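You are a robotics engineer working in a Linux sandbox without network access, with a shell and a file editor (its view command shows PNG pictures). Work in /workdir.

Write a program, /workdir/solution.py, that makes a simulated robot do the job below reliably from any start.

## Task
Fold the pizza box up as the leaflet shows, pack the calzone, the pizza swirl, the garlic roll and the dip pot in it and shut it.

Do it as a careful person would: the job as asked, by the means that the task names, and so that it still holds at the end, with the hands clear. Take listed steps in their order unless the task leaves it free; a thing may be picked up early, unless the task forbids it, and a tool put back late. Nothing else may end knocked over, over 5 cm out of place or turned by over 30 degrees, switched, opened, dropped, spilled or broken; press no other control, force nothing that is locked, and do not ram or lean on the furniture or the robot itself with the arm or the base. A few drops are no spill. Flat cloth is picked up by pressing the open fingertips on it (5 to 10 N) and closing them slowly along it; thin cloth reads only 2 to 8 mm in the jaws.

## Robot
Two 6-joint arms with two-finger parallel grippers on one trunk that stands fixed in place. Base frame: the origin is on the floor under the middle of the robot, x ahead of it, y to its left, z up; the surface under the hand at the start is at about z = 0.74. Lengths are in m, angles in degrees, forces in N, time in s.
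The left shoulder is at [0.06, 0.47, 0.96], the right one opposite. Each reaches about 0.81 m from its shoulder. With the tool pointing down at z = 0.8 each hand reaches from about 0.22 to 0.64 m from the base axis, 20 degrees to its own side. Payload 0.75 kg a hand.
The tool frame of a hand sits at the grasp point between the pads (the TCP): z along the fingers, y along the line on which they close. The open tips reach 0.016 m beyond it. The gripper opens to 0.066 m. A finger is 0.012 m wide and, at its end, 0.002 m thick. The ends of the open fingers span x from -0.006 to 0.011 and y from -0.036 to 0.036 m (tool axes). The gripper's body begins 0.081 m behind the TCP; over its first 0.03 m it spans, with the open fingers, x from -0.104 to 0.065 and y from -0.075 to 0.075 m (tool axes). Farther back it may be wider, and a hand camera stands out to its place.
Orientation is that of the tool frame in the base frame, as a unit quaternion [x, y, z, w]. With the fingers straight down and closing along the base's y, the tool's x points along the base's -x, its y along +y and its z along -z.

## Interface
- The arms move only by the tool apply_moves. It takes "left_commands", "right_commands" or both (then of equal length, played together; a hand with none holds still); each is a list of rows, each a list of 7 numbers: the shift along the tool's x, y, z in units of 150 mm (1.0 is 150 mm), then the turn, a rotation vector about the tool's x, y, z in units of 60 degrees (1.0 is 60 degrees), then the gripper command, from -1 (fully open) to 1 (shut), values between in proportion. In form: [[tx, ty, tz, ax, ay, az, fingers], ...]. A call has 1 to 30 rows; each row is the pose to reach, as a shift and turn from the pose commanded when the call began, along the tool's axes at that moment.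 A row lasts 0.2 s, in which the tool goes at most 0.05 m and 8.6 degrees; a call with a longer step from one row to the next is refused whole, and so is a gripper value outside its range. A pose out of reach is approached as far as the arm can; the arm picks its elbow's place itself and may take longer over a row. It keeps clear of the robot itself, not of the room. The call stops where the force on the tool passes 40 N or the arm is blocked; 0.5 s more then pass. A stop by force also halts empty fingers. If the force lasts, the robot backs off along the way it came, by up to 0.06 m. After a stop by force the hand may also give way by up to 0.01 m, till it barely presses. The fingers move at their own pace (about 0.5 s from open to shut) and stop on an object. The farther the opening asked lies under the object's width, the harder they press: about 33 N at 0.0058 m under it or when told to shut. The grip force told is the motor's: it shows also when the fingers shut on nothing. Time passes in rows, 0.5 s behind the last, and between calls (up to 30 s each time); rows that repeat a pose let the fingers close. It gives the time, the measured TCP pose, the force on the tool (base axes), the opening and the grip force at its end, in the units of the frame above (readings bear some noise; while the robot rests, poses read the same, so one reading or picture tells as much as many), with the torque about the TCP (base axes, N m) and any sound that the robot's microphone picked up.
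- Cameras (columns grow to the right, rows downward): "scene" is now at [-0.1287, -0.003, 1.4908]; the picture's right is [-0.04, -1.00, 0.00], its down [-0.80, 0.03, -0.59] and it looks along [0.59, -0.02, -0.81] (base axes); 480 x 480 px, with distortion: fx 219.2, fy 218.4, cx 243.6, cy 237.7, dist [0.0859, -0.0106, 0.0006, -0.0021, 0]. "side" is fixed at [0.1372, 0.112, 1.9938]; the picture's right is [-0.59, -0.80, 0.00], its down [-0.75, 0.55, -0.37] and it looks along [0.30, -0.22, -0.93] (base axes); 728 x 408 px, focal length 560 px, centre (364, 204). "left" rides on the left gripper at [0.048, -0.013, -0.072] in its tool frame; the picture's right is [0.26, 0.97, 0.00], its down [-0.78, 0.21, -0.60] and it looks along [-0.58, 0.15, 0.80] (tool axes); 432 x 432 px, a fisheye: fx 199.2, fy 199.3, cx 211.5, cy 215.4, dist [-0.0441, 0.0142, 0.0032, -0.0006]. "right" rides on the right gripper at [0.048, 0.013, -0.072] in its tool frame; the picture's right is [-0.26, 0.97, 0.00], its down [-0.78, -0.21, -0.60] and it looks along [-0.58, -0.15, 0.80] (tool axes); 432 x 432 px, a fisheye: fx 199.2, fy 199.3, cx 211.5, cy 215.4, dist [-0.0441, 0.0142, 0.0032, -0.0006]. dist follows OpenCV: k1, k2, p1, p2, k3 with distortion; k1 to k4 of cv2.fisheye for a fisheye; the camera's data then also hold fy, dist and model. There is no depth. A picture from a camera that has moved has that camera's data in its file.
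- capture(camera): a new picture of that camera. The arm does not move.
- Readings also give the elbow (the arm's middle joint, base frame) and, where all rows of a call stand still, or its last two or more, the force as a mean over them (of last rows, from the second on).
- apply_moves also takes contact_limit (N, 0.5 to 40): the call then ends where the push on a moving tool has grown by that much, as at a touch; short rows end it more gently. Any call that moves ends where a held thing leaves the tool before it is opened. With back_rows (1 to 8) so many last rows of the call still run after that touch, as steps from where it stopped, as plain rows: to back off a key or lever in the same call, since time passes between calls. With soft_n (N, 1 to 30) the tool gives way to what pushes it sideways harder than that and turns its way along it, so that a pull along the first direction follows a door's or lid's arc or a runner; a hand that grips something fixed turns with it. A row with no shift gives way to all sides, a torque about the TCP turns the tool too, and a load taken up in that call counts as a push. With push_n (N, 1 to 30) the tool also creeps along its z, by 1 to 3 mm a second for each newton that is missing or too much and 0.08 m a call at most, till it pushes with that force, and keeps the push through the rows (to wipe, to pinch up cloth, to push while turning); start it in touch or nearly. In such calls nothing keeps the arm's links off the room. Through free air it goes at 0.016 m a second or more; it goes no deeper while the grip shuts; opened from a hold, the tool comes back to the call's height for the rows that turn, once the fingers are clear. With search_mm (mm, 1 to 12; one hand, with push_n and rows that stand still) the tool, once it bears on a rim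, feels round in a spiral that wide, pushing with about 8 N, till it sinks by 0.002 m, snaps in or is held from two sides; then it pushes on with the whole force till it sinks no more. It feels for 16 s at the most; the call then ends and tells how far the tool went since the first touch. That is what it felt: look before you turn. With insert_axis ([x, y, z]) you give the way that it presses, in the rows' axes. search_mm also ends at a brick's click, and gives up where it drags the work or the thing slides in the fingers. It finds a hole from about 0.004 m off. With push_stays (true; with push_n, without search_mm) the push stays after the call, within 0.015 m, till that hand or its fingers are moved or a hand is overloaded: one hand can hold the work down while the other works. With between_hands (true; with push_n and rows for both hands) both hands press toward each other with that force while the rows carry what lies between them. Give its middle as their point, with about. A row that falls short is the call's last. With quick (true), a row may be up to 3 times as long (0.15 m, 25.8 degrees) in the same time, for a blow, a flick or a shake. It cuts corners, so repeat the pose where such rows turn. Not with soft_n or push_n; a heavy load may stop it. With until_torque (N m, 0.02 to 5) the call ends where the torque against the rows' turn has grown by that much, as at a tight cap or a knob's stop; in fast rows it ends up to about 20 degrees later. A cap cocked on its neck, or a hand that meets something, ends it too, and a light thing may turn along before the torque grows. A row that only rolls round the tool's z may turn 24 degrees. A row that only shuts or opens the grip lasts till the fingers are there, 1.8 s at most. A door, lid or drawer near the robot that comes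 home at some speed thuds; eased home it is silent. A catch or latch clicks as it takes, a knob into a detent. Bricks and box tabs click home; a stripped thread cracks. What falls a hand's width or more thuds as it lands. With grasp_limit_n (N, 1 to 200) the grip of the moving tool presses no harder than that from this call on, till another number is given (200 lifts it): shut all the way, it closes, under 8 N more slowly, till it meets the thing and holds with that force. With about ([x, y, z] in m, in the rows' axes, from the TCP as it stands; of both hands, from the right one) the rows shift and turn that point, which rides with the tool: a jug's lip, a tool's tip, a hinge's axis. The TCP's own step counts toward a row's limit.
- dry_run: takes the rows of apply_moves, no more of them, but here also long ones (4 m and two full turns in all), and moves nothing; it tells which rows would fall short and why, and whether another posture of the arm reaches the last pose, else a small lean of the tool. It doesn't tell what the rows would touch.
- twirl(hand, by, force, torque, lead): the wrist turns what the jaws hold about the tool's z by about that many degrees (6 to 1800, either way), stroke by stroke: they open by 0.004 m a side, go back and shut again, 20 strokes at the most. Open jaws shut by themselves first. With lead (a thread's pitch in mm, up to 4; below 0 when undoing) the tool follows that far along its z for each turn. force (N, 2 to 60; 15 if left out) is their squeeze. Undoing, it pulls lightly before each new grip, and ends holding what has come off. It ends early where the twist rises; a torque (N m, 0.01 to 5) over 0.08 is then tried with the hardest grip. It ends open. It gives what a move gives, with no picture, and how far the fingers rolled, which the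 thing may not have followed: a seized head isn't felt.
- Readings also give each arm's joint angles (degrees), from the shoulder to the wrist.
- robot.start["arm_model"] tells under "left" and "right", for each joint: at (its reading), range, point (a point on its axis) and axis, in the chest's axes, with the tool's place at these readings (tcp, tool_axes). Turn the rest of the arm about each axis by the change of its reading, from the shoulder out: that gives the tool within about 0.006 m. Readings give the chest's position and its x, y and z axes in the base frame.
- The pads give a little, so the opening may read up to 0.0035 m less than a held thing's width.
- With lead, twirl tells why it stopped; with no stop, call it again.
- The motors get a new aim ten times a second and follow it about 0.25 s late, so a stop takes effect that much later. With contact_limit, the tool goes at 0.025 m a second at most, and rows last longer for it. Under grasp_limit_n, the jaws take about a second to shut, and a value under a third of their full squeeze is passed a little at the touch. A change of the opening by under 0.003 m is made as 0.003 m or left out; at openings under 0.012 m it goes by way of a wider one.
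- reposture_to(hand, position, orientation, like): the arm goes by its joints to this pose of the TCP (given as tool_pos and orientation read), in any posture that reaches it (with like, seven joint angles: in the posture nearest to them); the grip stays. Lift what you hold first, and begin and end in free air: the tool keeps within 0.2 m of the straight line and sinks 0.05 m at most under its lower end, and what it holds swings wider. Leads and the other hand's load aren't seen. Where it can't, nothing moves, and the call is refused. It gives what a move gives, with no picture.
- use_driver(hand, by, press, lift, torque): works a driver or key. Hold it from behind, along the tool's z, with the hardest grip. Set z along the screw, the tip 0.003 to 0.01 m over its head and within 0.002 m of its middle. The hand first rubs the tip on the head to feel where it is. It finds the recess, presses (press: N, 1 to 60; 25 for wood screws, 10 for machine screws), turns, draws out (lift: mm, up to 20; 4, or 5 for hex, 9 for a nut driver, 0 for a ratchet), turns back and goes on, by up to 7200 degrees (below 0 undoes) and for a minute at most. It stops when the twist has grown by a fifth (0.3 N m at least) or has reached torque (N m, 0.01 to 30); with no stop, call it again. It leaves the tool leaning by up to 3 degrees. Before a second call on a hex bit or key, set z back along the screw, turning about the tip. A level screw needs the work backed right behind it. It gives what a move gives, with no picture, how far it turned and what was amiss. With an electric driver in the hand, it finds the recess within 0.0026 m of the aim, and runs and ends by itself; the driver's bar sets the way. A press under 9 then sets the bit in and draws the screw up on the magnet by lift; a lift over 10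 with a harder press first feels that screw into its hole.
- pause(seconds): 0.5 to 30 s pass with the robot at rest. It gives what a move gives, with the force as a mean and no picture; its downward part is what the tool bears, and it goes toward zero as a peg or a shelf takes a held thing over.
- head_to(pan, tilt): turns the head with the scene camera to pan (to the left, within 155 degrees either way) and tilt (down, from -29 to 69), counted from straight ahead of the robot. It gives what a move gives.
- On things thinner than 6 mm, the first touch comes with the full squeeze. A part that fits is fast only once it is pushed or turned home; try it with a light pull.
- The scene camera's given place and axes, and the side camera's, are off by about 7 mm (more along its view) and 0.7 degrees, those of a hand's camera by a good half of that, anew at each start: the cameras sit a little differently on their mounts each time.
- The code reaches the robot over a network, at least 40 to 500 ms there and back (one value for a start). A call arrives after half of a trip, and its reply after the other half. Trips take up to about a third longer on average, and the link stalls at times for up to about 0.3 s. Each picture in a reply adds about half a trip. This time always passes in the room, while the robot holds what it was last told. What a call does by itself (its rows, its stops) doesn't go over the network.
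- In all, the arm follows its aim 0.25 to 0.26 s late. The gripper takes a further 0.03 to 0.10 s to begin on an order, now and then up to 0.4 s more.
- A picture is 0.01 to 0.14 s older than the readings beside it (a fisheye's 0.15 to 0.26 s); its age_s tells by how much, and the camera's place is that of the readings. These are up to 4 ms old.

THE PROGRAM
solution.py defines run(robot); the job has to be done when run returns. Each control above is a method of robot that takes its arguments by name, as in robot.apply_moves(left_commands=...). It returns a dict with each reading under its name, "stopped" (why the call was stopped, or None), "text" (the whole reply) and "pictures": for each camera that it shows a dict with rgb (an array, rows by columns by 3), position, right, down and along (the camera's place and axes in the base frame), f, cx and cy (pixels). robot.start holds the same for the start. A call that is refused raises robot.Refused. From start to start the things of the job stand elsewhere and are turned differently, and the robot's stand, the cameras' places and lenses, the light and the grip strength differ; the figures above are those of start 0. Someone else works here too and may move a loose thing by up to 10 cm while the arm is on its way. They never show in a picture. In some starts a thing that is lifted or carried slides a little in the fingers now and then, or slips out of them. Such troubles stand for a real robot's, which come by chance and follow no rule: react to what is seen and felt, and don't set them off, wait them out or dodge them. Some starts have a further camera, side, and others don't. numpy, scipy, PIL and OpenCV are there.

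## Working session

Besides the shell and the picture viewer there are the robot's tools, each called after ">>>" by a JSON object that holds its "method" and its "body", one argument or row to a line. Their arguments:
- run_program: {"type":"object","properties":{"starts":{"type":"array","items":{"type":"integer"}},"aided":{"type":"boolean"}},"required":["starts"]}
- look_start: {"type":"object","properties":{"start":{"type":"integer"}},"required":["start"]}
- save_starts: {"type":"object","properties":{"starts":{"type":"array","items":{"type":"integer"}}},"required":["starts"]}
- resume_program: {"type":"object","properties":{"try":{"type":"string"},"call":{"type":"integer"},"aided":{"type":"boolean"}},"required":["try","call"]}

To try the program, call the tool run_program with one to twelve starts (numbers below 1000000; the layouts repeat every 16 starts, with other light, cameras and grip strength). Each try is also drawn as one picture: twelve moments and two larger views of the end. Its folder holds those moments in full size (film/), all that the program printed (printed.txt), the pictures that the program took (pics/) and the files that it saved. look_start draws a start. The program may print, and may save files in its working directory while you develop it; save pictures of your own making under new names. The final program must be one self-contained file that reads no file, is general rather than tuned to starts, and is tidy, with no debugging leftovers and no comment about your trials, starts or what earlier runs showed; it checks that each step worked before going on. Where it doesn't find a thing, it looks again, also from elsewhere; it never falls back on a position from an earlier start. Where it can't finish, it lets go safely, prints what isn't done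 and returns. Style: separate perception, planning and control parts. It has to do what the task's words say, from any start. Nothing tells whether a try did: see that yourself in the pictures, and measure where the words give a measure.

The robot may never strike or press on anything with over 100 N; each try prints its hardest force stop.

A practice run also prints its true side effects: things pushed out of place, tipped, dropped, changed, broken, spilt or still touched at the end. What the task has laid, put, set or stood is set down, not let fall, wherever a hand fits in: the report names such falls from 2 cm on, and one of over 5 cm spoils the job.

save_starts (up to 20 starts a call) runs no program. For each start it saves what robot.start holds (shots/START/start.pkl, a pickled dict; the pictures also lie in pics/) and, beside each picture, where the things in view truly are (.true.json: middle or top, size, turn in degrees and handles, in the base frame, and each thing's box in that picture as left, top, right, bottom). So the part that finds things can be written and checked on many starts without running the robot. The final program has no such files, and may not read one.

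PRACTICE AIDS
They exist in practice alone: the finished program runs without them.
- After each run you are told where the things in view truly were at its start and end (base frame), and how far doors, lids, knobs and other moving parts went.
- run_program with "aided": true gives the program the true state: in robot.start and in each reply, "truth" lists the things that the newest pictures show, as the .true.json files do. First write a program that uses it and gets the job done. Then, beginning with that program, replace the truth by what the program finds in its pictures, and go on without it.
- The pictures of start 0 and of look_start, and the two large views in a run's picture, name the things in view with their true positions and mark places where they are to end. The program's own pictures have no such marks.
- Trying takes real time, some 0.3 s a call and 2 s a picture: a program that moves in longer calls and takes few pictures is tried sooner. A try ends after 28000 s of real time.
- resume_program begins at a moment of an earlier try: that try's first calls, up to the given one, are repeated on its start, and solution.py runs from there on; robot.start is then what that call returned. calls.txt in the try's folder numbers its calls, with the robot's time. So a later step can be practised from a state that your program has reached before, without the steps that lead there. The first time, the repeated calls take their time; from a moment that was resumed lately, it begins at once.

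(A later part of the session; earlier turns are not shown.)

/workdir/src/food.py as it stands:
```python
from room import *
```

```bash
cd /workdir; cat src/control.py src/devjob.py src/harness.py src/aided.py
```

```text
from plans import *

# ---------------------------------------------------------------------------
# Control: the arms
# ---------------------------------------------------------------------------

JOINT_STIFFNESS = np.array([58, 345, 295, 13, 48, 10.0])
JOINT_FRICTION = np.array([0.25, 0.15, 0.37, 0.3, 0.22, 0.3])


class Arm:
    """One arm, in true coordinates.

    `zero` holds the calibrated errors of the joint readings. Commands lead the wanted joint angles
    by the friction lag of each joint and by the give that the wanted wrench causes.
    """

    def __init__(self, robot, name):
        self.robot, self.name, self.reply = robot, name, robot.start
        chest = Frame(np.array(robot.start["chest axes"]).T, 1000 * np.array(robot.start["chest position"]))
        self.kin = Kinematics(robot.start["arm_model"][name], Frame(p=chest.p))
        self.shoulder = self.kin.points[1]
        self.zero, self.mount = np.zeros(6), Frame()
        self.seat = self.reading.inverse() @ stated_frame(robot.start["pictures"][name])
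        self.sag = np.array([0, -0.35, 0, 0, 0, 0])
        self.restart(self.width)

    def restart(self, width):
        """Take the measured pose as the commanded one."""
        self.commanded = self.reading
        self.wanted = self.joints
        self.lead = np.zeros(6)
        self.aim = Aim(self.frame, width)

    def calibrate(self, zero, mount):
        self.zero, self.mount = zero, mount
        self.aim = replace(self.aim, frame=self.kin.forward(self.wanted + zero))

    def sensed(self, key):
        return self.reply[f"{self.name}_{key}"]

    @property
    def reading(self):
        return Frame(Rotation.from_quat(self.sensed("orientation")).as_matrix(),
                     1000 * np.array(self.sensed("tool_pos")))

    @property
    def joints(self):
        return self.kin.inverse(self.reading, np.array(self.sensed("joint angles"))[Kinematics.JOINTS])[0]

    @property
    def frame(self):
        return self.kin.forward(self.joints + self.zero)

    @property
    def width(self):
        return 1000 * self.sensed("grip_width")

    @property
    def force(self):
        return np.array(self.reply.get(f"{self.name}_mean force", self.sensed("ft_force")))

    @property
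    def load(self):
        """For each joint, its load relative to the usual one; only the shoulder's varies much."""
        tool, points, _ = self.kin.chain(self.wanted)
        levers = np.hypot(*(np.array([points[2], points[4], tool.p]) - self.shoulder)[:, :2].T)
        return np.array([1, levers @ [0.75, 0.85, 0.4] / 610, 1, 1, 1, 1])

    @property
    def lag(self):
        """How far each joint stays behind its command when falling and when rising."""
        load = self.load
        return self.sag * load + np.outer([-1, 1], JOINT_FRICTION + [0, 0.48 * load[1], 0, 0, 0, 0])

    def tip(self, side=0):
        return self.frame(fingertip(side, self.width))

    def solve(self, path, q=None):
        """The joint readings along a path, or None if the arm cannot follow it."""
        q, angles = (self.wanted if q is None else q) + self.zero, []
        for aim in path:
            before = q
            q, reached = self.kin.inverse(aim.frame, q)
            if not reached or np.abs(q - before).max() > 45:
                return None
            angles.append(q - self.zero)
        return angles

    def posture(self, frame):
        """The joint readings for a tool frame with the elbow up and the wrist bent down, or None."""
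        away = frame(-WRIST * Z) - self.shoulder
        upper, forearm = np.degrees(link_slopes(away))
        q = np.array([atan2(away[1], away[0]) * self.kin.axes[0][2], 78.8 - upper, 11.2 + upper - forearm, 0, 0, 0])
        pitch = np.cross(self.kin.forward(q).R[:, 2], frame.R[:, 2])
        for joint, column, wanted in ((3, 1, pitch), (4, 2, frame.R[:, 2]), (5, 1, frame.R[:, 1])):
            tool, _, axes = self.kin.chain(q)
            q[joint] = atan2(np.cross(tool.R[:, column], wanted) @ axes[joint], tool.R[:, column] @ wanted)
        q, reached = self.kin.inverse(frame, q)
        return q - self.zero if reached else None

    def flight(self, aim, start):
        """The aims and joint readings on a way joint by joint, no lower than its lower end; None if out of reach."""
        goal, first = self.posture(aim.frame), self.kin.forward(start + self.zero)
        if goal is None:
            return None
        shares = np.linspace(0, 1, 2 + int(max(np.abs(goal - start).max() / 7, norm(aim.frame.p - first.p) / 40)))[1:]
        angles = [start + (goal - start) * s for s in shares]
        for i, q in enumerate(angles):
            frame = self.kin.forward(q + self.zero)
            short = min(aim.frame.p[2], first.p[2]) - frame.p[2]
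            if short > 5:
                angles[i] = self.kin.inverse(frame.shifted(Z * short), q + self.zero)[0] - self.zero
        return [Aim(self.kin.forward(q + self.zero), aim.width) for q in angles], angles

    def fly(self, aim):
        flight = self.flight(aim, self.wanted)
        if flight is None:
            raise Failure(f"the {self.name} arm cannot reach {np.round(aim.frame.p)}")
        self.play(*flight, 0)

    def move(self, *aims, step=25, swing=6, hold=1, **options):
        """Go through the aims on straight lines."""
        path = []
        for aim in aims:
            path += (path[-1] if path else self.aim).way_to(aim, step, swing)
        angles = self.solve(path)
        if angles is None:
            raise Failure(f"the {self.name} arm cannot reach {np.round(aims[-1].frame.p)}")
        self.play(path, angles, hold, **options)

    def reach(self, *aims, **options):
        """Move to a point in free air and get there exactly."""
        self.move(*aims, **options)
        self.settle()

    def grip(self, width, rows=4, **options):
        self.move(replace(self.aim, width=width), hold=rows, **options)

    def wait(self, seconds):
        self.reply = self.robot.pause(seconds=seconds)

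    def play(self, path, angles, hold, **options):
        rows, self.travel = [], np.zeros(6)
        for aim, q in zip(path, angles):
            change, self.wanted = q - self.wanted, q
            self.travel = np.where(change * self.travel < 0, 0, self.travel) + change
            lag = np.where(change < 0, *self.lag)
            self.lead = self.lead + np.clip(np.abs(change) / 0.15, 0, 1) * (lag - self.lead)
            rows.append(self.row(aim))
        self.aim = path[-1]
        self.send(rows + rows[-1:] * hold, **options)

    def row(self, aim):
        give = np.degrees(self.kin.jacobian(self.wanted + self.zero)[1].T @ aim.wrench / JOINT_STIFFNESS)
        return Aim(self.kin.forward(self.wanted + self.lead + give), aim.width)

    def send(self, rows, **options):
        steps = []
        for row in rows:
            steps += (steps[-1] if steps else Aim(self.commanded, row.width)).way_to(row, 48, 8.3)
        for first in range(0, len(steps), 30):
            batch, back = steps[first:first + 30], self.commanded.inverse()
            commands = [[*(back @ row.frame).p / 150, *turn_vector((back @ row.frame).R) / 60,
                         float(np.clip(1 - 2 * row.width / OPEN, -1, 1))] for row in batch]
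            self.reply = self.robot.apply_moves(**{f"{self.name}_commands": commands}, **options)
            self.commanded = batch[-1].frame
            if self.reply["stopped"]:
                self.restart(batch[-1].width)
                raise Failure(f"the {self.name} arm was stopped: {self.reply['stopped']}")
            if "out of reach" in self.reply["text"] and norm(self.reading.p - self.commanded.p) > 15:
                self.restart(batch[-1].width)
                raise Failure(f"the {self.name} arm fell short")

    def settle(self, tries=2, tolerance=0.8):
        """In free air: learn the lag from the last move and nudge the joints that fell short."""
        surprise = self.lead + self.wanted - self.joints - np.where(self.travel < 0, *self.lag)
        self.sag += 0.4 * surprise / self.load * ((np.abs(self.travel) > 0.3) & (np.abs(surprise) < 2))
        self.travel = np.zeros(6)
        for _ in range(tries):
            frame = self.frame
            if norm(frame.p - self.aim.frame.p) < tolerance and norm(turn_vector(frame.R @ self.aim.frame.R.T)) < 0.4:
                break
            short = self.wanted - self.joints
            lead = self.lead + short
            lead = np.where(short > 0, np.maximum(lead, self.lag[1]), np.minimum(lead, self.lag[0]))
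            self.lead = self.lead + np.clip(np.abs(short) / 0.15, 0, 1) * (lead - self.lead)
            self.send([self.row(self.aim)] * 2)

    def rest(self):
        """Take the lead out of the command, so that the arm does not creep on while it stands."""
        self.lead = self.lag.mean(0)
        self.send([self.row(self.aim)])

    def shoot(self):
        """A picture from the hand's camera, taken at rest."""
        self.wait(0.5)
        picture = self.robot.capture(camera=self.name)["pictures"][self.name]
        return Shot(picture, self.kin, self.kin.inverse(stated_frame(picture) @ self.seat.inverse(), self.joints)[0], self.seat)

    def view(self):
        shot = self.shoot()
        return View(shot.picture, shot.frame(self.zero, self.mount))
from job import *
from aided import *
import traceback
class Dev(Job):
    ORACLE=True
    def note(self,*a):
        with open('detail.txt','a') as f: print('%d t%.0f'%(self.robot.calls,self.robot.clock),*a,file=f)
    def keep(self,kind,*data):
        with open('data.pkl','ab') as f: pickle.dump((kind,self.robot.calls,*data),f)
    def look(self,arm,creases=None):
        creases=creases or {}; view=arm.view(); t=truebox(self.robot)
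        self.keep('look',arm.name,view.picture,view.frame,self.box,creases,t)
        d=t.place-self.box.place
        self.box=Box(t.frame,{**self.box.angles,**{n:t.angles[n] for n in creases}})
        self.note('look',arm.name[0],'at',t.place,'moved',d,[round(t.angles[n]) for n in creases])
    def locate(self,food,guess=None):
        view=self.left.view(); sc=self.scene()
        if guess is None and 'side' in self.robot.start['pictures']: self.robot.capture(camera='side')
        T={n:self.robot.truth[n] for n in Packing.SLOTS if n in self.robot.truth}; t=T[food]
        self.keep('food',food,view.picture,view.frame,sc.picture,sc.frame,T,self.room,self.box)
        return Frame(turn(Z*(t['yaw']+90*0)),[1000*t['centre'][0],1000*t['centre'][1],1000*t['foot_top_z'][0]])
    def station(self,work):
        g=self.better_place(work)
        if g is not None: self.note('station',work[0][0].__name__,self.box.place,'->',g.place)
        super().station(work)
def drive(robot,resume=None,until=99,cls=Dev):
    spy=Spy(robot)
    if resume: job,first=restore(spy,'/workdir/runs/'+resume); job.__class__=cls
    else: job,first=cls(spy),0
    try:
        for k,(label,step) in enumerate(job.steps()):
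            if k<first: continue
            if k>=until: break
            for attempt in range(2):
                try: step(); break
                except Failure as e:
                    print('FAIL',label,spy.calls,str(e)[:150],[f.name+':%d'%f.lineno for f in traceback.extract_tb(e.__traceback__)][1:4]); spy.show('state')
                    if attempt: return
                    job.clear()
            spy.show(label); job.note('done',label); checkpoint(spy,(job,k+1),str(k+1))
            if k==0: job.keep('room',job.room,job.box,job.eye,job.scene().picture); checkpoint(spy,(job,k+1),str(k+1))
    except Exception: print(traceback.format_exc()[-900:])
    finally:
        spy.log=[(c,n,k,{a:b for a,b in r.items() if a not in('pictures','arm_model')}) for c,n,k,r in spy.log]; spy.save()
import pickle, time, os, sys
from geometry import *
np.set_printoptions(precision=1,suppress=True,linewidth=200)
CAL={9:dict(right=([-0.54,-0.44,0.73,1.77,-0.61,-4.25],[-8.59,-4.99,6.49,-0.28,-0.01,-0.03]),left=([-0.53,-0.06,0.13,0.78,0.65,1.22],[5.79,0.39,-4.85,-0.53,-0.04,-0.1])),
     3:dict(right=([0.63,0.14,0.25,-1.82,-0.63,4.88],[4.2,0.44,-6.61,0.12,-0.7,0.15]),left=([1.49,0.87,-0.95,-3.57,-0.87,-0.87],[3.47,1.76,-4.98,-0.38,0.15,0.3]))}
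SHORT={'right side':'nS','left side':'fS','right front ear':'nFE','left front ear':'fFE','right back ear':'nBE','left back ear':'fBE','front wall':'FW','wall top':'WT','inner wall':'IW','back wall':'BW','lid':'LID','right lid wing':'nW','left lid wing':'fW','lid flap':'FL'}
class Spy:
    def __init__(s,robot,calls=0):
        s.r=robot; s.start=robot.start; s.Refused=robot.Refused; s.calls=calls; s.truth={}; s.log=[]; s.t0=time.time(); s.clock=0; s.note('start',{},robot.start)
    def note(s,name,kw,r):
        for t in r.get('truth') or []: s.truth[t['name'].replace('pizza box ','')]=t
        s.clock=r.get('clock',s.clock); s.log.append((s.calls,name,kw,r))
        if r.get('stopped'): print('STOP',s.calls,r['stopped'][:110])
        for l in r.get('text','').split('\n'):
            if any(k in l for k in('sound','heard','short','clear of')): print('  TEXT',s.calls,l[:110])
    def __getattr__(s,name):
        if name.startswith('_'): raise AttributeError(name)
        def f(**kw):
            r=getattr(s.r,name)(**kw); s.calls+=1; s.note(name,kw,r); return r
        return f
    def state(s):
        t=s.truth.get('pizza box')
        if not t: return ''
        return ' '.join('%s=%.0f'%(SHORT.get(n,n),t['now']) for n,t in s.truth.items() if 'now' in t and abs(t['now'])>0.9)+' box %d %d %d yaw %d tilt %d'%(*[round(1000*v) for v in t['centre']],(t['yaw']+360)%360-180,t['tilt'])
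    def show(s,tag,a=None):
        x=''
        if a: f=a.frame; x='%s e%s r%s F%s w%.1f/%.0f'%(a.name[0],f.p-a.aim.frame.p,turn_vector(f.R@a.aim.frame.R.T),np.round(a.force).astype(int),a.width,a.sensed('finger_force'))
        st=s.state(); w=st.split(' box ')[0].split(); new=[k for k in w if k not in getattr(s,'_w',[])]; s._w=w
        print('%d t%.0f %s'%(s.calls,s.clock,tag),x,'|',' '.join(new),'box',st.split(' box ')[-1])
    def save(s):
        pickle.dump(s.log,open('log.pkl','wb')); print('wall',round(time.time()-s.t0))
class P(pickle.Pickler):
    def persistent_id(s,o): return 'robot' if isinstance(o,Spy) else None
class U(pickle.Unpickler):
    def persistent_load(s,i): return s.spy
def checkpoint(spy,job,name):
    P(open(f'ck_{name}.pkl','wb')).dump((spy.calls,spy.truth,job))
def restore(spy,path):
    u=U(open(path,'rb')); u.spy=spy; spy.calls,truth,job=u.load(); spy.truth={**truth,**spy.truth}; return job
from box import *
from harness import *
TN={'near side':'right side','far side':'left side','near front ear':'right front ear','far front ear':'left front ear','near back ear':'right back ear','far back ear':'left back ear','near wing':'right lid wing','far wing':'left lid wing','flap':'lid flap'}
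def now(spy,name): return spy.truth.get(TN.get(name,name),{}).get('now',0.)
def truebox(spy):
    t=spy.truth['pizza box']; c=1000*np.array(t['centre']); yaw=t['yaw']+180
    fresh={x['name'].replace('pizza box ',''):x for x in spy.log[-1][3].get('truth') or []}
    a,b=[fresh.get(n) for n in('right side','left side')]
    if a and b:
        d=np.array(b['pivot'])-a['pivot']; y2=atan2(d[1],d[0]); yaw+=np.clip((y2-yaw+180)%360-180,-.5,.5)
    b=Box(Frame(turn(Z*yaw),[c[0],c[1],TABLE]))
    for n in b.angles: b.angles[n]=now(spy,n)
    return b
```

```bash
cd /workdir; cat src/job.py
```

```text
from control import *
from food import *

# ---------------------------------------------------------------------------
# Control: moving about, looking, and shifting the box
# ---------------------------------------------------------------------------


class Workplace:
    """The two arms, what is known of the room and the box, and the moves that every step needs."""

    def __init__(self, robot):
        self.robot = robot
        self.arms = self.left, self.right = Arm(robot, "left"), Arm(robot, "right")
        self.box = self.room = self.planner = self.eye = None
        self.holding = False

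    def parking(self, arm):
        return Aim.tip_at(np.array([330, 490 * np.sign(arm.shoulder[1]), TABLE + 280]), DOWN, OPEN)

    def scene(self):
        picture = self.robot.capture(camera="scene")["pictures"]["scene"]
        return View(picture, self.eye or stated_frame(picture))

    def discover(self):
        """Find the blank and the room with the scene camera."""
        for pan, tilt in ((-12, 54), (0, 48), (-25, 58)):
            self.robot.head_to(pan=pan, tilt=tilt)
            self.eye = None
            view = self.scene()
            self.box = find_blank(view)
            count, share = support(self.box, [view])
            if count > 150 and share > 0.6:
                self.room = survey(view, self.box)
                self.planner = Planner(self.room, [arm.shoulder for arm in self.arms])
                return view
        raise Failure("the flat box is not in sight")

    def prepare(self):
        """Survey the table, and calibrate the arms and the cameras on the flat blank."""
        for arm in self.arms:
            arm.fly(self.parking(arm))
        for _ in range(3):
            self.discover()
            shots = []
            for arm in self.arms:
                shots.append([])
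                for aim in calibration_poses(arm, self.box, self.room):
                    self.travel(arm, aim)
                    arm.settle(0)
                    shots[-1].append(arm.shoot())
                self.park(arm)
            view = self.scene()
            if norm(find_blank(view).place - self.box.place) > 4:
                continue
            fits, blank, agreeing = calibrate(shots, self.box)
            if agreeing >= 0.7:
                for arm, fit in zip(self.arms, fits):
                    arm.calibrate(*fit)
                view.frame = blank.frame @ self.box.frame.inverse() @ view.frame
                resect(view, blank, [10] * 3 + [0.7] * 3)
                self.box, self.eye = blank, view.frame
                self.room = self.planner.room = survey(view, blank)
                return
        raise Failure("the cameras' pictures of the blank do not agree")

    def travel(self, arm, aim):
        """Fly to an aim, by way of higher points where the direct way is not clear."""
        def raised(end, height):
            return end.shifted(Z * max(0, TABLE + height - end.frame.p[2])).opened(aim.width)

        needed, best = min(25, self.planner.headroom([arm.aim, aim], self.box).min() - 5), (-np.inf, None)
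        routes = [[]] + [[raised(arm.aim, height), raised(aim, height)] for height in (140, 210, 290)]
        for route in routes + [[route[0], self.parking(arm).opened(aim.width), route[1]] for route in routes[1:]]:
            path, angles = [], [arm.wanted]
            for point in route + [aim]:
                leg = arm.flight(point, angles[-1])
                if leg is None:
                    break
                path, angles = path + leg[0], angles + leg[1]
            else:
                best = max(best, (self.planner.headroom(path, self.box).min(), (path, angles[1:])), key=lambda way: way[0])
                if best[0] >= needed:
                    break
        if best[0] < min(needed, 0):
            raise Failure(f"the {arm.name} arm has no clear way to {np.round(aim.frame.p)}")
        arm.play(*best[1], 0)

    def park(self, arm):
        if norm(arm.aim.frame.p - self.parking(arm).frame.p) > 30:
            self.travel(arm, self.parking(arm))

    def withdraw(self, arm):
        """Let go of whatever the hand holds or presses, and back out along the fingers."""
        if norm(arm.aim.frame.p - self.parking(arm).frame.p) > 30:
            arm.restart(arm.aim.width)
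            arm.move(arm.aim.opened(min(OPEN, arm.width + 16) if arm.width > 1 else 0), hold=3)
            for way in ([arm.aim.backed(30), arm.aim.backed(60).shifted(Z * 30)], [arm.aim.shifted(Z * 60)], []):
                if way and arm.solve(way):
                    return arm.move(*way)

    def clear(self):
        """Both hands off the work and out of the scene camera's way."""
        self.holding = False
        for arm in self.arms:
            self.withdraw(arm)
        for arm in self.arms:
            self.park(arm)

    def look(self, arm, creases=None):
        """Update the box from a hand's camera; `creases` gives the range of each angle that may have changed."""
        view = arm.view()
        found = track(self.box, [view], creases or {})
        if found is None:
            found = track(self.box, [view], creases or {}, wide=True)
        if found is None:
            self.clear()
            found = track(self.box, [self.scene()], creases or {}, wide=True)
            if found is not None:
                self.box = found
            raise Failure("the box is not where it was")
        self.box = found

    def approach(self, arm, kind, name=None, creases=None, work=None, hover=lambda plan: plan.hover()):
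        """Get the box to a place that suits a manoeuvre and the hand over it; the manoeuvre, from a fresh look."""
        work = [(kind, name)] if work is None else work
        for _ in range(5):
            self.station(work)
            self.travel(arm, hover(self.planner.manoeuvre(kind, name, self.box)))
            arm.settle(0)
            before = self.box
            self.look(arm, creases)
            if norm((self.box.place - before.place) * [1, 1, 3]) < 45 and self.better_place(work) is None:
                return self.planner.manoeuvre(kind, name, self.box)
        raise Failure("the box does not stay where it is needed")

    def handles(self):
        return [name for name in ("near side", "far side") if self.box.angles[name] > 65]

    def better_place(self, work, held=False):
        """The box at a place that suits the work clearly better than its own, if that leaves little margin."""
        margin = self.planner.rate(work, self.box, self.box.place[None])[0] if work else np.inf
        if margin < (Planner.AMPLE if held else 12):
            goal, best = self.planner.best_place(work, self.box, held or bool(self.handles()))
            if best > margin + (3 if held else 7):
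                return goal
        return None

    def station(self, work):
        """Move the box if the work cannot well be done where it is."""
        goal = self.better_place(work)
        if goal is None:
            return
        self.unhold()
        self.park(self.left)
        if self.handles():
            ends = np.array([self.box.place, goal.place])
            name = max(self.handles(), key=lambda name: self.planner.margins(Straddle, name, self.box, ends).min(1).max())
            grip = self.approach(self.right, Straddle, name, work=[])
            self.pinch(grip, 20, 0)
            self.right.reach(Straddle(goal, grip.option, name).gripping(90, 20))
            self.box = goal
            self.unpinch()
        else:
            self.slide(self.approach(self.right, Slide, work=[]), Slide(goal, 0))

    def slide(self, start, goal):
        arm = self.right
        arm.reach(start.aim().shifted(Z * 8))
        arm.move(start.aim(), start.aim(18), step=3, hold=3)
        arm.move(goal.aim(18), step=8, hold=2)
        arm.move(goal.aim(), goal.aim().shifted(Z * 5), goal.hover())
        self.box = goal.box

    def pinch(self, grip, depth, lean):
        """Take a raised flap between the right hand's fingers, bringing it in line with them."""
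        arm, angle, radius = self.right, self.box.angles[grip.name], grip.length - depth

        def around(angle, play):
            return grip.on_flap(angle, radius, lean, CARD + depth * sin(abs(90 + lean - angle)) + play, -1)

        wide = around(angle, 20)
        wide = wide.shifted(-10 * grip.outer * wide.frame.R[:, 1])
        arm.reach(wide.backed(depth + 15))
        arm.reach(wide, step=12)
        arm.move(*[around(a, 4) for a in np.linspace(angle, 90 + lean, 5)], around(90 + lean, 0).opened(0),
                 hold=4, grasp_limit_n=200)
        if arm.sensed("finger_force") < 15:
            arm.grip(14, 3)
            arm.grip(0, 5)
        self.check_pinch()

    def check_pinch(self):
        if not 0.8 < self.right.width < 7:
            raise Failure("the right hand does not hold the card")

    def unpinch(self):
        self.right.move(self.right.aim.opened(24), hold=4)
        self.right.move(self.right.aim.backed(60))

    def hold(self, aim, press):
        """Keep the box in place with the left hand's shut fingers."""
        self.travel(self.left, aim.shifted(Z * 80))
        self.left.reach(aim.shifted(Z * 8))
        self.left.move(aim, aim.pushing(-Z * press), step=3, hold=2)
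        self.holding = True

    def unhold(self):
        if self.holding:
            self.left.move(self.left.aim.shifted(Z * 3), self.left.aim.shifted(Z * 80))
            self.holding = False


# ---------------------------------------------------------------------------
# Control: the steps of the job
# ---------------------------------------------------------------------------

EARS = ("near back ear", "far back ear", "near front ear", "far front ear")
FRONT = {"front wall": (0, 100), "wall top": (0, 90), "inner wall": (0, 100)}
LID = {"back wall": (0, 95), "lid": (0, 95), "flap": (20, 120)}


def loose_creases(name):
    """The creases that may change while a flap is folded."""
    creases = {name: (0, 105)}
    if name.endswith("side"):
        end = name.split()[0]
        creases |= {f"{end} front ear": (-60, 15), f"{end} back ear": (-60, 15), f"{end} wing": (0, 20)}
    return creases


class Job(Workplace):
    """Each step looks at what is there, does what is still missing and looks again."""

    def lever(self, plan):
        """With the inner fingertip as the pivot, draw the flap's edge up along the outer finger."""
        arm, angle = self.right, self.box.angles[plan.name]
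        low, flat = angle < 8, angle < 3
        reach = plan.length * cos(angle) + CARD / 2 * sin(angle)
        inside = min(18, OPEN - 4 - reach)
        width, floor = reach + inside + 4, plan.length + 1 if low else 20
        lean, press, share = -atan2(CARD, width) if low else -1.5, 22, 0.3 * flat
        arm.reach(plan.standing(inside, lean, width, 12 + plan.length * sin(angle)))
        arm.reach(plan.standing(inside, lean, width, 6), step=10)
        arm.move(plan.standing(inside, lean, width), plan.standing(inside, lean, width, -1, press, 0, share), step=3, hold=3)
        press *= np.clip(28 / max(arm.force[2], 1), 0.9, 1.6)
        arm.move(replace(plan.standing(inside, lean, width, -1, press, 4, share), width=floor), hold=5,
                 grasp_limit_n=13 if flat else 11)
        inside = min(inside, -plan.crease.inverse()(arm.tip(-plan.outer))[0])
        for lean in np.arange(0, 32.6, 2.5 if low else 4):
            press += -2.5 if norm(arm.force) > 30 else 2 if arm.force[2] < 18 else 0
            arm.move(replace(plan.standing(inside, lean, arm.width, -1, press, 4), width=floor), swing=1.3 if low else 2, hold=0)
            if arm.width < floor + 0.7:
                break
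        width = min(OPEN, max(arm.width + 14, 50))
        arm.move(plan.standing(inside, lean, arm.width, 1), hold=0)
        arm.move(plan.standing(inside, lean, width, 2), plan.standing(inside, lean / 2, width, 8), step=4, hold=0)
        arm.move(plan.standing(inside, 0, width, 15 + plan.length), hold=0)

    def overfold(self, name, seconds):
        arm = self.right
        goal = self.better_place([(Overfold, name)], held=True) or self.box
        plan = self.planner.manoeuvre(Overfold, name, goal)
        grip = Overfold(self.box, plan.option, name)
        self.travel(arm, grip.hover())
        self.pinch(grip, plan.DEPTH, -8)
        arm.move(plan.gripping(85, plan.DEPTH))
        self.box = goal
        self.check_pinch()
        arm.move(*plan.way())
        arm.wait(seconds)
        arm.move(*plan.way()[::-1])
        self.box.angles[name] = 88.0
        self.unpinch()

    def prise(self, name):
        """Lever a flap up until the fingers can take it."""
        for _ in range(9):
            plan = self.approach(self.right, Lever, name, loose_creases(name), None if self.box.angles[name] < 43 else [])
            if self.box.angles[name] >= 43:
                return
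            self.lever(plan)
        raise Failure(f"the {name} does not come up")

    def fold_up(self, name):
        """Fold a side or a wing so that it stays upright."""
        self.park(self.left)
        for enough in (84, 84, 80, 76):
            self.prise(name)
            if self.box.angles[name] >= enough:
                return
            self.overfold(name, 30 if name.endswith("side") else 20)
        raise Failure(f"the {name} does not stay upright")

    def turn_ear(self, name):
        arm, creases = self.right, {name: (-60, 110)}
        for enough in (76, 76, 70, 65):
            work = [(Ear, other) for other in (EARS[:3] if name in EARS[:3] else [name])]
            self.station(work)
            anchor = Ear(self.box, 0, name).hold()
            if not self.holding or norm(anchor.frame.p - self.left.aim.frame.p) > 25:
                self.unhold()
                self.park(arm)
                self.hold(self.approach(self.left, Ear, name, work=work, hover=lambda plan: plan.hold().shifted(Z * 90)).hold(), 10)
            plan = self.approach(arm, Ear, name, creases, [], lambda plan: self.ear_hover(plan, self.ear_roll(plan)))
            start, roll = self.box.angles[name], self.ear_roll(plan)
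            if start >= enough:
                return
            twist, flip = roll % 180, roll - roll % 180
            self.travel(arm, self.ear_hover(plan, roll))
            arm.reach(plan.aim(start, 24, roll).shifted(Z * 24))
            arm.reach(plan.aim(start, 24, roll), step=12)
            arm.move(*[plan.aim(start + twist * s, 24 - 16 * s, roll - twist * s) for s in (0.25, 0.5, 0.75, 1)],
                     plan.aim(start + twist, 0, flip), hold=4, grasp_limit_n=200)
            self.check_pinch()
            arm.move(*[plan.aim(a, 0, flip, 2) for a in np.linspace(start + twist, plan.goal, 28)[1:]], swing=8)
            arm.wait(4)
            arm.move(*[plan.aim(a, 0, flip) for a in np.linspace(plan.goal, 84, 12)[1:]], swing=8)
            self.box.angles[name] = 84.0
            self.unpinch()
        raise Failure(f"the {name} does not stay turned in")

    def ear_hover(self, plan, roll):
        return plan.aim(self.box.angles[plan.name], 24, roll).shifted(Z * 85)

    def ear_roll(self, plan):
        """The way round, and the twist at the start, with which the wrist can follow an ear all the way."""
        arm, start = self.right, self.box.angles[plan.name]
        for roll in (0, 180, 15, 195, 30, 210):
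            q = arm.posture(plan.aim(start, 0, roll).frame)
            way = [plan.aim(a, 0, roll - roll % 180) for a in np.arange(start + roll % 180, plan.goal + 5, 10)]
            if q is not None and abs(q[5]) < 172 and arm.solve(way, q):
                return roll
        raise Failure(f"the wrist cannot follow the {plan.name}")

    def front_locked(self):
        angles = self.box.angles
        return angles["front wall"] > 83 and angles["wall top"] + angles["inner wall"] > 168

    def roll_front(self):
        """Raise the front wall, roll the inner wall over the ears and press its tabs home."""
        left, right = self.arms
        self.unhold()
        for _ in range(4):
            self.park(left)
            grip = self.approach(right, Handle, "near side", FRONT)
            if self.front_locked():
                return
            plan = RollOver(self.planner.best_place([(RollOver, None)], self.box)[0], 0)
            self.pinch(grip, 22, 0)
            held, entry = plan.handle().gripping(90, 22), plan.entry()
            if self.box.angles["front wall"] < 42:
                right.move(right.aim.shifted(Z * plan.LIFT))
                right.reach(held.shifted(Z * plan.LIFT))
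                self.box = replace(plan.box, frame=plan.box.frame.shifted(Z * plan.LIFT))
                self.check_pinch()
                self.travel(left, entry[0].shifted(plan.box.frame.R @ [0, 40, 40]))
                left.reach(*entry[:3], step=15)
                right.move(held.shifted(Z * 45), step=12)
                left.move(entry[3], step=10)
            else:
                right.reach(held)
                self.box = plan.box
                self.travel(left, entry[0].shifted(Z * 40))
                left.reach(entry[1], entry[3], step=15)
            right.move(held, held.pushing(-Z * 8), step=10, hold=2)
            self.box = plan.box
            self.check_pinch()
            left.move(*[plan.aim(*key) for key in plan.KEYS], step=6, swing=3, hold=2, grasp_limit_n=200)
            left.grip(0)
            left.wait(6)
            left.move(left.aim.opened(30), hold=4)
            left.move(left.aim.shifted(Z * 70))
            self.box = plan.box.folded(front_wall=90, wall_top=81, inner_wall=98, **{ear: 90 for ear in EARS[2:]})
            self.hold(plan.seat(), 14)
            self.unhold()
            self.unpinch()
        raise Failure("the front wall does not lock")

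    def lift_lid(self):
        """Crease the back wall, the lid and the flap, and leave the lid standing open."""
        arm, work = self.right, [(LidLift, None)]
        self.prise("flap")
        self.station(work)
        plan = self.approach(self.left, LidLift, work=work, hover=lambda plan: plan.hold().shifted(Z * 120))
        self.hold(plan.hold(), 12)
        grip = self.approach(arm, Straddle, "flap", loose_creases("flap"), [])
        plan = LidLift(self.box, 0)
        self.pinch(Straddle(self.box, 0, "flap"), plan.DEPTH, -15)
        for before, key in zip(plan.KEYS, plan.KEYS[1:]):
            arm.move(*[plan.aim(*step) for step in np.linspace(before, key, 9)[1:]])
            self.check_pinch()
            if key in plan.DWELL:
                arm.wait(10)
        self.box = self.box.folded(back_wall=42, lid=14, flap=74, **{ear: 90 for ear in EARS[:2]})
        self.unpinch()
        self.unhold()
        self.park(arm)

    def pack(self, food):
        arm = self.left
        self.park(self.right)
        slot = self.approach(arm, Packing, creases=LID)
        place = self.locate(food)
        for _ in range(4):
            plan = Picking(arm, food, place)
            self.travel(arm, plan.hover())
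            arm.settle(0)
            before, place = place, self.locate(food, place)
            if norm(place.p - before.p) < 15:
                break
        plan = Picking(arm, food, place)
        arm.reach(plan.aim().backed(35))
        arm.reach(plan.aim(), step=12)
        arm.grip(0, 9, grasp_limit_n=4)
        self.check_food(food)
        arm.move(replace(arm.aim.shifted(Z * 75), width=0), step=15)
        width = arm.width
        self.travel(arm, slot.aim(food, plan.height + 70, 0, plan.tilt))
        self.check_food(food)
        arm.reach(slot.aim(food, plan.height + 12, 0, plan.tilt), step=15)
        arm.reach(slot.aim(food, plan.height + 1, 0, plan.tilt), step=6)
        arm.grip(min(width + 12, OPEN))
        arm.move(arm.aim.shifted(Z * 25), arm.aim.shifted(Z * 80), step=15)

    def check_food(self, food):
        if self.left.width < 25:
            raise Failure(f"the {food} is not in the fingers")

    def locate(self, food, guess=None):
        raise NotImplementedError

    def shut(self):
        left, right = self.arms
        plan = self.approach(left, Closing, creases=LID)
        wall, lid = self.box.angles["back wall"], self.box.angles["lid"]
        forward = self.box.frame.R[:, 1]
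        self.hold(plan.hold(), 12)
        way = [plan.on_lid(angle, lid) for angle in np.linspace(wall, 90, 9)]
        self.travel(right, way[0].shifted(-forward * 70 + Z * 40))
        right.reach(way[0].shifted(-forward * 40))
        right.move(*way, *[plan.on_lid(90, angle) for angle in np.linspace(lid, 45, 5)[1:]])
        left.move(left.aim.shifted(Z * 4), left.aim.shifted(forward * 60 + Z * 60))
        self.holding = False
        right.move(*[plan.on_lid(90, angle) for angle in (52, 60, 68)])
        right.rest()
        self.box = self.box.folded(back_wall=90, lid=67)
        left.reach(plan.corner(69, 74, 8, 62).shifted(forward * 40 + Z * 70))
        self.look(left, {"lid": (55, 80), "flap": (50, 100)})
        plan = Closing(self.box, 0)
        corner = plan.corner(self.box.angles["lid"] + 2, 74, 8, 62)
        left.reach(corner.shifted(forward * 3 + Z * 15))
        left.reach(corner, step=6)
        left.rest()
        right.move(right.aim.shifted(Z * 10 - forward * 10), plan.backstop(30, 40), plan.backstop(20))
        right.reach(plan.backstop(1), step=10)
        right.rest()
        for key in plan.TUCK:
            left.reach(plan.corner(*key), step=4, swing=3, hold=2)
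        left.move(plan.corner(83, 90, 10, 45), plan.corner(84, 90, 8, 62), step=4, swing=3, hold=2)
        left.reach(plan.corner(90, 90, 8, 62), step=6, swing=3, hold=3)
        right.move(plan.backstop(25), plan.backstop(25, 100))
        left.move(left.aim.shifted(Z * 100))
        self.box = self.box.folded(lid=90, flap=88)
        self.look(left, {"lid": (50, 100)})

    def steps(self):
        yield "survey the table", self.prepare
        for name in ("far side", "near side"):
            yield f"fold up the {name}", partial(self.fold_up, name)
        for name in EARS:
            yield f"turn in the {name}", partial(self.turn_ear, name)
        yield "lock the front wall", self.roll_front
        for name in ("far wing", "near wing"):
            yield f"fold the {name}", partial(self.fold_up, name)
        yield "raise the lid", self.lift_lid
        for food in Packing.SLOTS:
            yield f"pack the {food}", partial(self.pack, food)
        yield "shut the lid", self.shut
```

```bash
cd /workdir; cat src/vision.py src/calib.py src/room.py
```

```text
from box import *

# ---------------------------------------------------------------------------
# Perception: pictures, and the box's edges in them
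# ---------------------------------------------------------------------------


def stated_frame(picture):
    axes = Rotation.from_matrix(np.array([picture[key] for key in ("right", "down", "along")]).T).as_matrix()
    return Frame(axes, 1000 * np.array(picture["position"]))


def nudge(values):
    """A small correction from three shifts and three turns."""
    return Frame(turn(values[3:6]), values[:3])


class View:
    """A picture and its camera's frame: x to the right, y down, z along the line of sight."""

    def __init__(self, picture, frame):
        self.picture, self.frame = picture, frame
        self.rgb = np.asarray(picture["rgb"], np.float32)
        grey = self.rgb.mean(2)
        dark = cv2.morphologyEx(np.uint8(grey < 0.38 * np.percentile(grey, 92)), cv2.MORPH_OPEN, np.ones((5, 5)))
        self.usable = 1.0 - cv2.dilate(dark, np.ones((7, 7)))
        self.shade = np.log(self.rgb @ np.float32([0, 0.35, 0.65]) + 20)
        self.slopes = {}

    def project(self, points, frame=None):
        frame, lens = frame or self.frame, self.picture
        x, y, z = np.moveaxis((points - frame.p) @ frame.R, -1, 0)
        k = list(lens.get("dist", [])) + [0] * 5
        if lens.get("model") == "fisheye":
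            radius = np.hypot(x, y) + 1e-9
            angle = np.minimum(np.arctan2(radius, z), 1.7)
            a2 = angle * angle
            scale = angle * (1 + a2 * (k[0] + a2 * (k[1] + a2 * (k[2] + a2 * k[3])))) / radius
            x, y = x * scale, y * scale
        else:
            x, y = x / np.maximum(z, 1), y / np.maximum(z, 1)
            r2 = np.minimum(x * x + y * y, 4)
            scale = 1 + r2 * (k[0] + r2 * (k[1] + r2 * k[4]))
            x, y = (x * scale + 2 * k[2] * x * y + k[3] * (r2 + 2 * x * x),
                    y * scale + 2 * k[3] * x * y + k[2] * (r2 + 2 * y * y))
        return np.stack([lens["f"] * x + lens["cx"], lens.get("fy", lens["f"]) * y + lens["cy"]], -1)

    @staticmethod
    def at(image, pixels):
        """The image's values at a two-dimensional array of pixels; zero outside it."""
        return cv2.remap(image.astype(np.float32, copy=False), pixels.astype(np.float32), None, cv2.INTER_LINEAR)

    def darkening(self, pixels, normals, blur):
        """How fast the picture darkens along the normals, and how fast it changes across them."""
        if blur not in self.slopes:
            smooth = cv2.GaussianBlur(self.shade, (0, 0), blur)
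            self.slopes[blur] = np.dstack([g * self.usable * blur for g in np.gradient(smooth)[::-1]])
        slope = self.at(self.slopes[blur], pixels)
        return (-slope[..., 0] * normals[..., 0] - slope[..., 1] * normals[..., 1],
                np.abs(slope[..., 0] * normals[..., 1] - slope[..., 1] * normals[..., 0]))

    def from_above(self, xs, ys, height=0.0):
        """A level plane as seen in this picture, x along the rows: colours, and where they can be used."""
        pixels = self.project(np.stack(np.meshgrid(xs, ys, [TABLE + height], indexing="ij"), -1)[:, :, 0])
        return self.at(self.rgb, pixels), self.at(self.usable, pixels) > 0.99


def inside(outline, points):
    """Which of the points lie within a polygon."""
    a = np.asarray(outline, float)
    b = np.roll(a, -1, 0)
    x, y = points[..., :1], points[..., 1:2]
    crossing = a[:, 0] + (y - a[:, 1]) * (b[:, 0] - a[:, 0]) / (b[:, 1] - a[:, 1] + 1e-12)
    return (((a[:, 1] > y) != (b[:, 1] > y)) & (x < crossing)).sum(-1) % 2 == 1


def outline_samples(spacing=5.0):
    """Points round every panel of the blank, with their panel, outward direction and crease, if on one."""
    samples = []
    for name, panel in PANELS.items():
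        joined = {other: other for other in PANELS if PANELS[other].parent == name}
        joined |= {panel.parent: name} if panel.parent else {}
        corners = np.array(panel.outline, float)
        for a, b in zip(corners, np.roll(corners, -1, 0)):
            count = int(norm(b - a) / spacing)
            for point in np.linspace(a, b, 2 * count + 1)[1::2]:
                out = unit([b[1] - a[1], a[0] - b[0]])
                out = -out if inside(corners, point + 0.5 * out) else out
                crease = [c for other, c in joined.items() if inside(PANELS[other].outline, point + 0.5 * out)]
                samples.append((name, [*point, 0], [*out, 0], crease[0] if crease else ""))
    return [np.array(column) for column in zip(*samples)]


class Edges:
    """The box's edges that a camera can see, each on that face of its panel which is turned to the camera."""

    PANEL, POINT, OUT, CREASE = outline_samples()

    def __init__(self, box, view, panels=PANELS):
        frames, eye = box.placements(), view.frame.p
        folded = [""] + [name for name, angle in box.angles.items() if angle > 50]
        chosen = np.isin(self.PANEL, list(panels)) & np.isin(self.CREASE, folded)
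        self.panel, self.flat, out = self.PANEL[chosen], self.POINT[chosen], self.OUT[chosen]
        self.cut = self.CREASE[chosen] == ""
        for name in panels:
            inner, mine = frames[name].inverse()(eye)[2] > CARD / 2, self.panel == name
            self.flat[mine, 2] = CARD if inner else 0
            self.flat[mine & ~self.cut] += out[mine & ~self.cut] * (-CARD / 2 if inner else CARD / 4)
        points = self.points(box)
        pixels = view.project(points)
        along = view.project(self.points(box, np.cross(out, Z))) - pixels
        normals = along[:, ::-1] * [1, -1] / (np.linalg.norm(along, axis=1, keepdims=True) + 1e-9)
        outward = view.project(self.points(box, out)) - pixels
        self.normals = normals * np.where((normals * outward).sum(1, keepdims=True) < 0, -1, 1)
        self.scale = np.linalg.norm(along, axis=1)
        seen = self.scale > 0.08
        for name, frame in frames.items():
            start, ends = frame.inverse()(eye) - Z * CARD / 2, frame.inverse()(points) - Z * CARD / 2
            behind = np.flatnonzero((start[2] * ends[:, 2] < 0) & (self.panel != name))
            share = start[2] / (start[2] - ends[behind, 2:])
            seen[behind] &= ~inside(PANELS[name].outline, start + share * (ends[behind] - start))
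        self.keep(seen)

    def keep(self, chosen):
        for key in ("panel", "flat", "cut", "normals", "scale"):
            setattr(self, key, getattr(self, key)[chosen])
        return self

    def points(self, box, offset=0.0):
        frames, flat = box.placements(), self.flat + offset
        points = np.empty_like(flat)
        for name in set(self.panel):
            points[self.panel == name] = frames[name](flat[self.panel == name])
        return points

    def evidence(self, view, pixels, blur, spin=0.0):
        """From 0 to 1, how well the picture shows each edge at these pixels (one row per guess)."""
        along, across = view.darkening(pixels, self.normals @ turn(Z * spin)[:2, :2], blur)
        strength = np.maximum(np.where(self.cut, along, 0.7 * np.abs(along)) - across, 0)
        return strength / (strength + 0.03)

    def match(self, view, pixels, reach):
        """Where each edge is found within `reach` pixels, and whether it is found at all."""
        offsets = np.arange(-reach - 0.5, reach + 0.6, 0.5)
        rows = pixels[None] + offsets[:, None, None] * self.normals
        along, across = view.darkening(rows, self.normals, 0.8)
        strength = np.where(self.cut, along, np.abs(along))
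        peaks = (strength[1:-1] >= strength[:-2]) & (strength[1:-1] > strength[2:]) & (strength > across)[1:-1]
        merit = peaks * np.minimum(strength[1:-1], 0.08) * np.exp(-(offsets[1:-1, None] / reach) ** 2)
        best, column = 1 + merit.argmax(0), np.arange(len(pixels))
        before, peak, after = (strength[best + i, column] for i in (-1, 0, 1))
        shift = offsets[best] + 0.25 * (before - after) / np.minimum(before - 2 * peak + after, -1e-9)
        found = (merit.max(0) > 0) & (peak > 0.012)
        return pixels + np.where(found, shift, 0)[:, None] * self.normals, found


def solve(residuals, start, spread, rounds=4, centre=None, softness=0.6):
    """Robust Gauss-Newton on pixel residuals, with a prior of the given spread about `centre`."""
    values, spread = np.array(start, float), np.asarray(spread, float)
    centre = np.array(start if centre is None else centre, float)
    for _ in range(rounds):
        errors = residuals(values)
        J = np.stack([(residuals(values + step) - errors) * 1e3 for step in np.diag(spread) * 1e-3], 1)
        change = np.zeros(len(values))
        for _ in range(6):
            weights = 1 / (1 + ((errors + J @ change) / softness) ** 2)
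            change = -np.linalg.solve(J.T @ (J * weights[:, None]) + np.eye(len(values)),
                                      J.T @ (weights * errors) + (values - centre) / spread)
        values = values + change * spread
    return values


def search_place(box, views, reach, spin, step):
    """The box moved to where its edges fit best, within `reach` millimetres and `spin` degrees."""
    grid = np.arange(-reach, reach + step / 2, step)
    shifts = np.stack(np.meshgrid(grid, grid, [0]), -1).reshape(-1, 1, 3)
    turns = np.linspace(-spin, spin, 1 + 2 * math.ceil(spin / step * 2.5))
    scores, pivot = np.zeros((len(turns), len(shifts))), None
    for view in views:
        edges = Edges(box, view)
        if len(edges.panel):
            edges.keep(slice(None, None, 1 + len(edges.panel) // 220))
            points, blur = edges.points(box), max(1.0, round(0.7 * step * np.median(edges.scale)))
            pivot = points.mean(0) if pivot is None else pivot
            for i, angle in enumerate(turns):
                pixels = view.project(Frame.about(pivot, Z * angle)(points) + shifts)
                scores[i] += edges.evidence(view, pixels, blur, angle).sum(1)
    if pivot is None:
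        return box
    i, j = np.unravel_index(scores.argmax(), scores.shape)
    return replace(box, frame=(Frame.about(pivot, Z * turns[i]) @ box.frame).shifted(shifts[j, 0]))


def refine(box, views, creases=(), reaches=(4, 2.5, 1.5)):
    """The box with its place and the named creases fitted to the edges nearby."""
    def changed(values):
        angles = {name: box.angles[name] + value for name, value in zip(creases, values[3:])}
        return Box(box.frame @ Frame(turn(Z * values[2]), [*values[:2], 0]), {**box.angles, **angles})

    def residuals(values):
        guess = changed(values)
        return np.concatenate([((view.project(edges.points(guess)) - found) * edges.normals).sum(1)
                               for view, edges, found in matches])

    values = np.zeros(3 + len(creases))
    for reach in reaches:
        matches = [(view, *matched(changed(values), view, reach)) for view in views]
        values = solve(residuals, values, [10, 10, 3] + [4] * len(creases), 2, 0 * values, reach / 3)
    return changed(values)


def matched(box, view, reach):
    """The box's edges that are found in a view, and the pixels where they are."""
    edges = Edges(box, view)
    if not len(edges.panel):
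        return edges, np.zeros((0, 2))
    pixels, found = edges.match(view, view.project(edges.points(box)), reach)
    return edges.keep(found), pixels[found]


def support(box, views, panels=PANELS):
    """How many points of these panels' cut edges are in sight, and the share of them that the pictures confirm."""
    hits = [np.zeros(0, bool)]
    for view in views:
        edges = Edges(box, view, panels)
        if edges.cut.any():
            pixels = view.project(edges.keep(edges.cut).points(box))
            hits.append(edges.match(view, pixels, 1.5)[1][view.at(view.usable, pixels[None])[0] > 0.99])
    hits = np.concatenate(hits)
    return len(hits), hits.sum() / max(len(hits), 1)


def find_blank(view):
    """The flat blank, wherever it lies in front of the robot."""
    guesses = [search_place(Box(Frame(turn(Z * yaw), [380, -170, TABLE])), [view], 220, 15, 10) for yaw in (-30, 0, 30)]
    fits = [refine(search_place(guess, [view], 12, 4, 3), [view], reaches=(2.5, 1.5)) for guess in guesses]
    return max(fits, key=lambda box: np.prod(support(box, [view])))
from vision import *

# ---------------------------------------------------------------------------
# Perception: calibration of the arms and the cameras on the flat blank
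# ---------------------------------------------------------------------------


@dataclass
class Shot:
    """A hand camera's picture, with the joint readings and the camera's stated place in the tool frame."""

    picture: dict
    kin: Kinematics
    joints: np.ndarray
    seat: Frame

    def frame(self, zero, mount):
        return self.kin.forward(self.joints + zero) @ self.seat @ mount


def resect(view, box, spread, reaches=(5, 3, 2, 1.5)):
    """Move a view's camera to where the box's edges fit its picture."""
    stated, values = view.frame, np.zeros(6)
    for reach in reaches:
        edges, found = matched(box, view, reach)
        points = edges.points(box)
        values = solve(lambda v: ((view.project(points, stated @ nudge(v)) - found) * edges.normals).sum(1),
                       values, spread, 2, 0 * values, reach / 3)
        view.frame = stated @ nudge(values)


def align_with_blank(view, blank):
    """Put a roughly placed camera where it must be relative to the blank; tells how well the edges then fit."""
    best, stated = (0.0, view.frame), view.frame
    for lift in (0, 15, -15):
        view.frame = stated.shifted(Z * lift)
        apparent = search_place(search_place(blank, [view], 54, 9, 6), [view], 6, 2, 2)
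        view.frame = blank.frame @ apparent.frame.inverse() @ view.frame
        resect(view, blank, [15] * 3 + [4] * 3, (8, 6, 4, 3, 2, 1.5))
        count, share = support(blank, [view])
        best = max(best, (share * (count > 120), view.frame), key=lambda fit: fit[0])
        if best[0] > 0.85:
            break
    view.frame = best[1]
    return best[0]


def calibrate(shots, blank):
    """Joint zeros and camera mount of each arm, the blank's place and the share of pictures that agree.

    `shots` holds a list of shots for each arm.
    """
    every = [(12 * i + 3, shot) for i, arm_shots in enumerate(shots) for shot in arm_shots]
    views = [View(shot.picture, shot.frame(np.zeros(6), Frame())) for _, shot in every]
    aligned = [align_with_blank(view, blank) > 0.6 for view in views]
    spread = [30, 30, 3] + ([2, 1.2, 1.2, 4, 2, 5] + [6] * 3 + [0.5] * 3) * len(shots)

    def place(values):
        return Box(blank.frame @ Frame(turn(Z * values[2]), [*values[:2], 0]))

    def camera(values, first, shot):
        return shot.frame(values[first:first + 6], nudge(values[first + 6:first + 12]))

    def residuals(values):
        frame = place(values).frame
        return np.concatenate([((view.project(frame(edges.flat), camera(values, *key)) - found) * edges.normals).sum(1)[::3]
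                               for key, view, edges, found in matches] + [[0]])

    values = np.zeros(len(spread))
    matches = [(key, view, *matched(blank, view, 1.5)) for key, view, good in zip(every, views, aligned) if good]
    for softness in (30, 5, 1.5):
        values = solve(residuals, values, spread, 2, 0 * values, softness)
    for reach in (3, 2):
        for key, view in zip(every, views):
            view.frame = camera(values, *key)
        matches = [(key, view, *matched(place(values), view, reach)) for key, view in zip(every, views)]
        values = solve(residuals, values, spread, 2, 0 * values, 1.0)
    agreeing = np.mean([support(place(values), [view])[1] > 0.55 for view in views])
    return [(part[:6], nudge(part[6:])) for part in values[3:].reshape(-1, 12)], place(values), agreeing
from calib import *

# ---------------------------------------------------------------------------
# Perception: the free part of the table
# ---------------------------------------------------------------------------

BOARD_TOP = 10.0
PLATFORM_EDGE, PLATFORM_TOP = 175.0, 92.0


@dataclass
class Line:
    """A line on the table; distances are positive on the side away from which `outward` points."""

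    point: np.ndarray
    outward: np.ndarray

    def distance(self, points):
        return (self.point - points[..., :2]) @ self.outward


@dataclass
class Room:
    """The lines that bound the free part of the table, and the board's middle and long axis."""

    near: Line
    right: Line
    leaflet: Line
    board: Line
    board_frame: Frame

    def support(self, points):
        """How far points lie within the table's edges."""
        return np.minimum(self.near.distance(points), self.right.distance(points))

    def clearance(self, points):
        """How far points stay from the robot's platform, the leaflet, the food and what lies behind the board."""
        height, board = points[..., 2] - TABLE, self.board.distance(points)
        return np.minimum.reduce([np.maximum(points[..., 0] - PLATFORM_EDGE + 100 * (height < 15), height - PLATFORM_TOP),
                                  np.maximum(self.leaflet.distance(points) + 0.28 * height, height - 275),
                                  np.maximum(board, height - 36),
                                  np.maximum(board + 140, height - 66)])


class TopView:
    """The table as seen from above, without the blank."""

    STEP = 3.0

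    def __init__(self, view, blank):
        self.corner = np.array([150.0, -780.0])
        xs, ys = (start + self.STEP * np.arange(count) for start, count in zip(self.corner, (260, 420)))
        self.rgb, usable = view.from_above(xs, ys)
        flat = blank.frame.inverse()(np.stack(np.meshgrid(xs, ys, [TABLE], indexing="ij"), -1)[:, :, 0])
        covered = np.any([inside(panel.outline, flat) for panel in PANELS.values()], 0)
        self.white = np.median(self.rgb[covered & usable], 0)
        hidden = ~usable & (xs[:, None] > blank.frame.p[0]) & (ys > -480)
        self.free = 1.0 - cv2.dilate(np.uint8(covered | hidden), np.ones((5, 5)))
        self.slopes = np.gradient(cv2.GaussianBlur(np.log(self.rgb + 10), (0, 0), 1.0), axis=(0, 1))

    def first_line(self, start, heading, length, slides, spins, signs=(1, -1)):
        """The first straight edge of this length that is met from a point outward; sign 1 is one that brightens."""
        steps, along = np.arange(40, 480, self.STEP), np.linspace(-length / 2, length / 2, 70)
        fits = []
        for spin in spins:
            outward, sideways = turn(Z * (heading + spin))[:2, :2].T
            across = np.max([np.tensordot(sign * outward, self.slopes, 1) for sign in signs], (0, 3))
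            strength = np.maximum(across - np.abs(np.tensordot(sideways, self.slopes, 1)).mean(-1), 0) ** 2
            for slide in slides:
                middles = start + np.outer(steps, turn(Z * heading)[:2, 0]) + slide * turn(Z * heading)[:2, 1]
                pixels = ((middles[:, None] + np.outer(along, sideways) - self.corner) / self.STEP)[..., ::-1]
                weight = View.at(self.free, pixels)
                score = (View.at(strength / (strength + 0.012 ** 2), pixels) * weight).sum(1) / np.maximum(weight.sum(1), 25)
                fits += [(step, value, Line(middle, outward)) for step, value, middle in zip(steps, score, middles) if value > 0.55]
        if not fits:
            return Line(start + steps[-1] * turn(Z * heading)[:2, 0], turn(Z * heading)[:2, 0])
        nearest = min(line.distance(start) for _, _, line in fits)
        return max((fit for fit in fits if fit[2].distance(start) < nearest + 18), key=lambda fit: fit[1])[2]

    def board(self, within):
        """The frame of the wooden board: x along it, away from the robot."""
        tint = np.log((self.rgb + 10) / (self.white + 10))
        wood = cv2.morphologyEx(np.uint8(tint[..., 0] - tint[..., 2] > 0.42), cv2.MORPH_OPEN, np.ones((3, 3)))
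        count, labels = cv2.connectedComponents(wood)
        patches = [self.corner + self.STEP * np.argwhere(labels == label) for label in range(1, count)]
        patches = [patch[within(patch) > 0] for patch in patches]
        patch = max(patches, key=len, default=[])
        if len(patch) < 1200:
            raise Failure("the board with the food is not in sight")
        middle, size, angle = cv2.minAreaRect(np.float32(patch))
        yaw = (angle + 90 * (size[1] > size[0]) + 90) % 180 - 90
        return Frame(turn(Z * yaw), [*middle, TABLE + BOARD_TOP])


def survey(view, blank):
    top, middle = TopView(view, blank), blank.frame.p[:2]
    near = top.first_line(middle, 180, 800, [0], [-1.5, 0, 1.5])
    leaflet = top.first_line(middle, 0, 380, np.arange(-240, 241, 30), np.arange(-20, 21, 2), [1])
    right = top.first_line(near.point + [160, 0], -90, 280, [0], [-1.5, 0, 1.5])
    frame = top.board(lambda points: np.minimum(near.distance(points), right.distance(points)))
    return Room(near, right, leaflet, Line(frame([0, -57.5, 0])[:2], frame.R[:2, 1]), frame)
```

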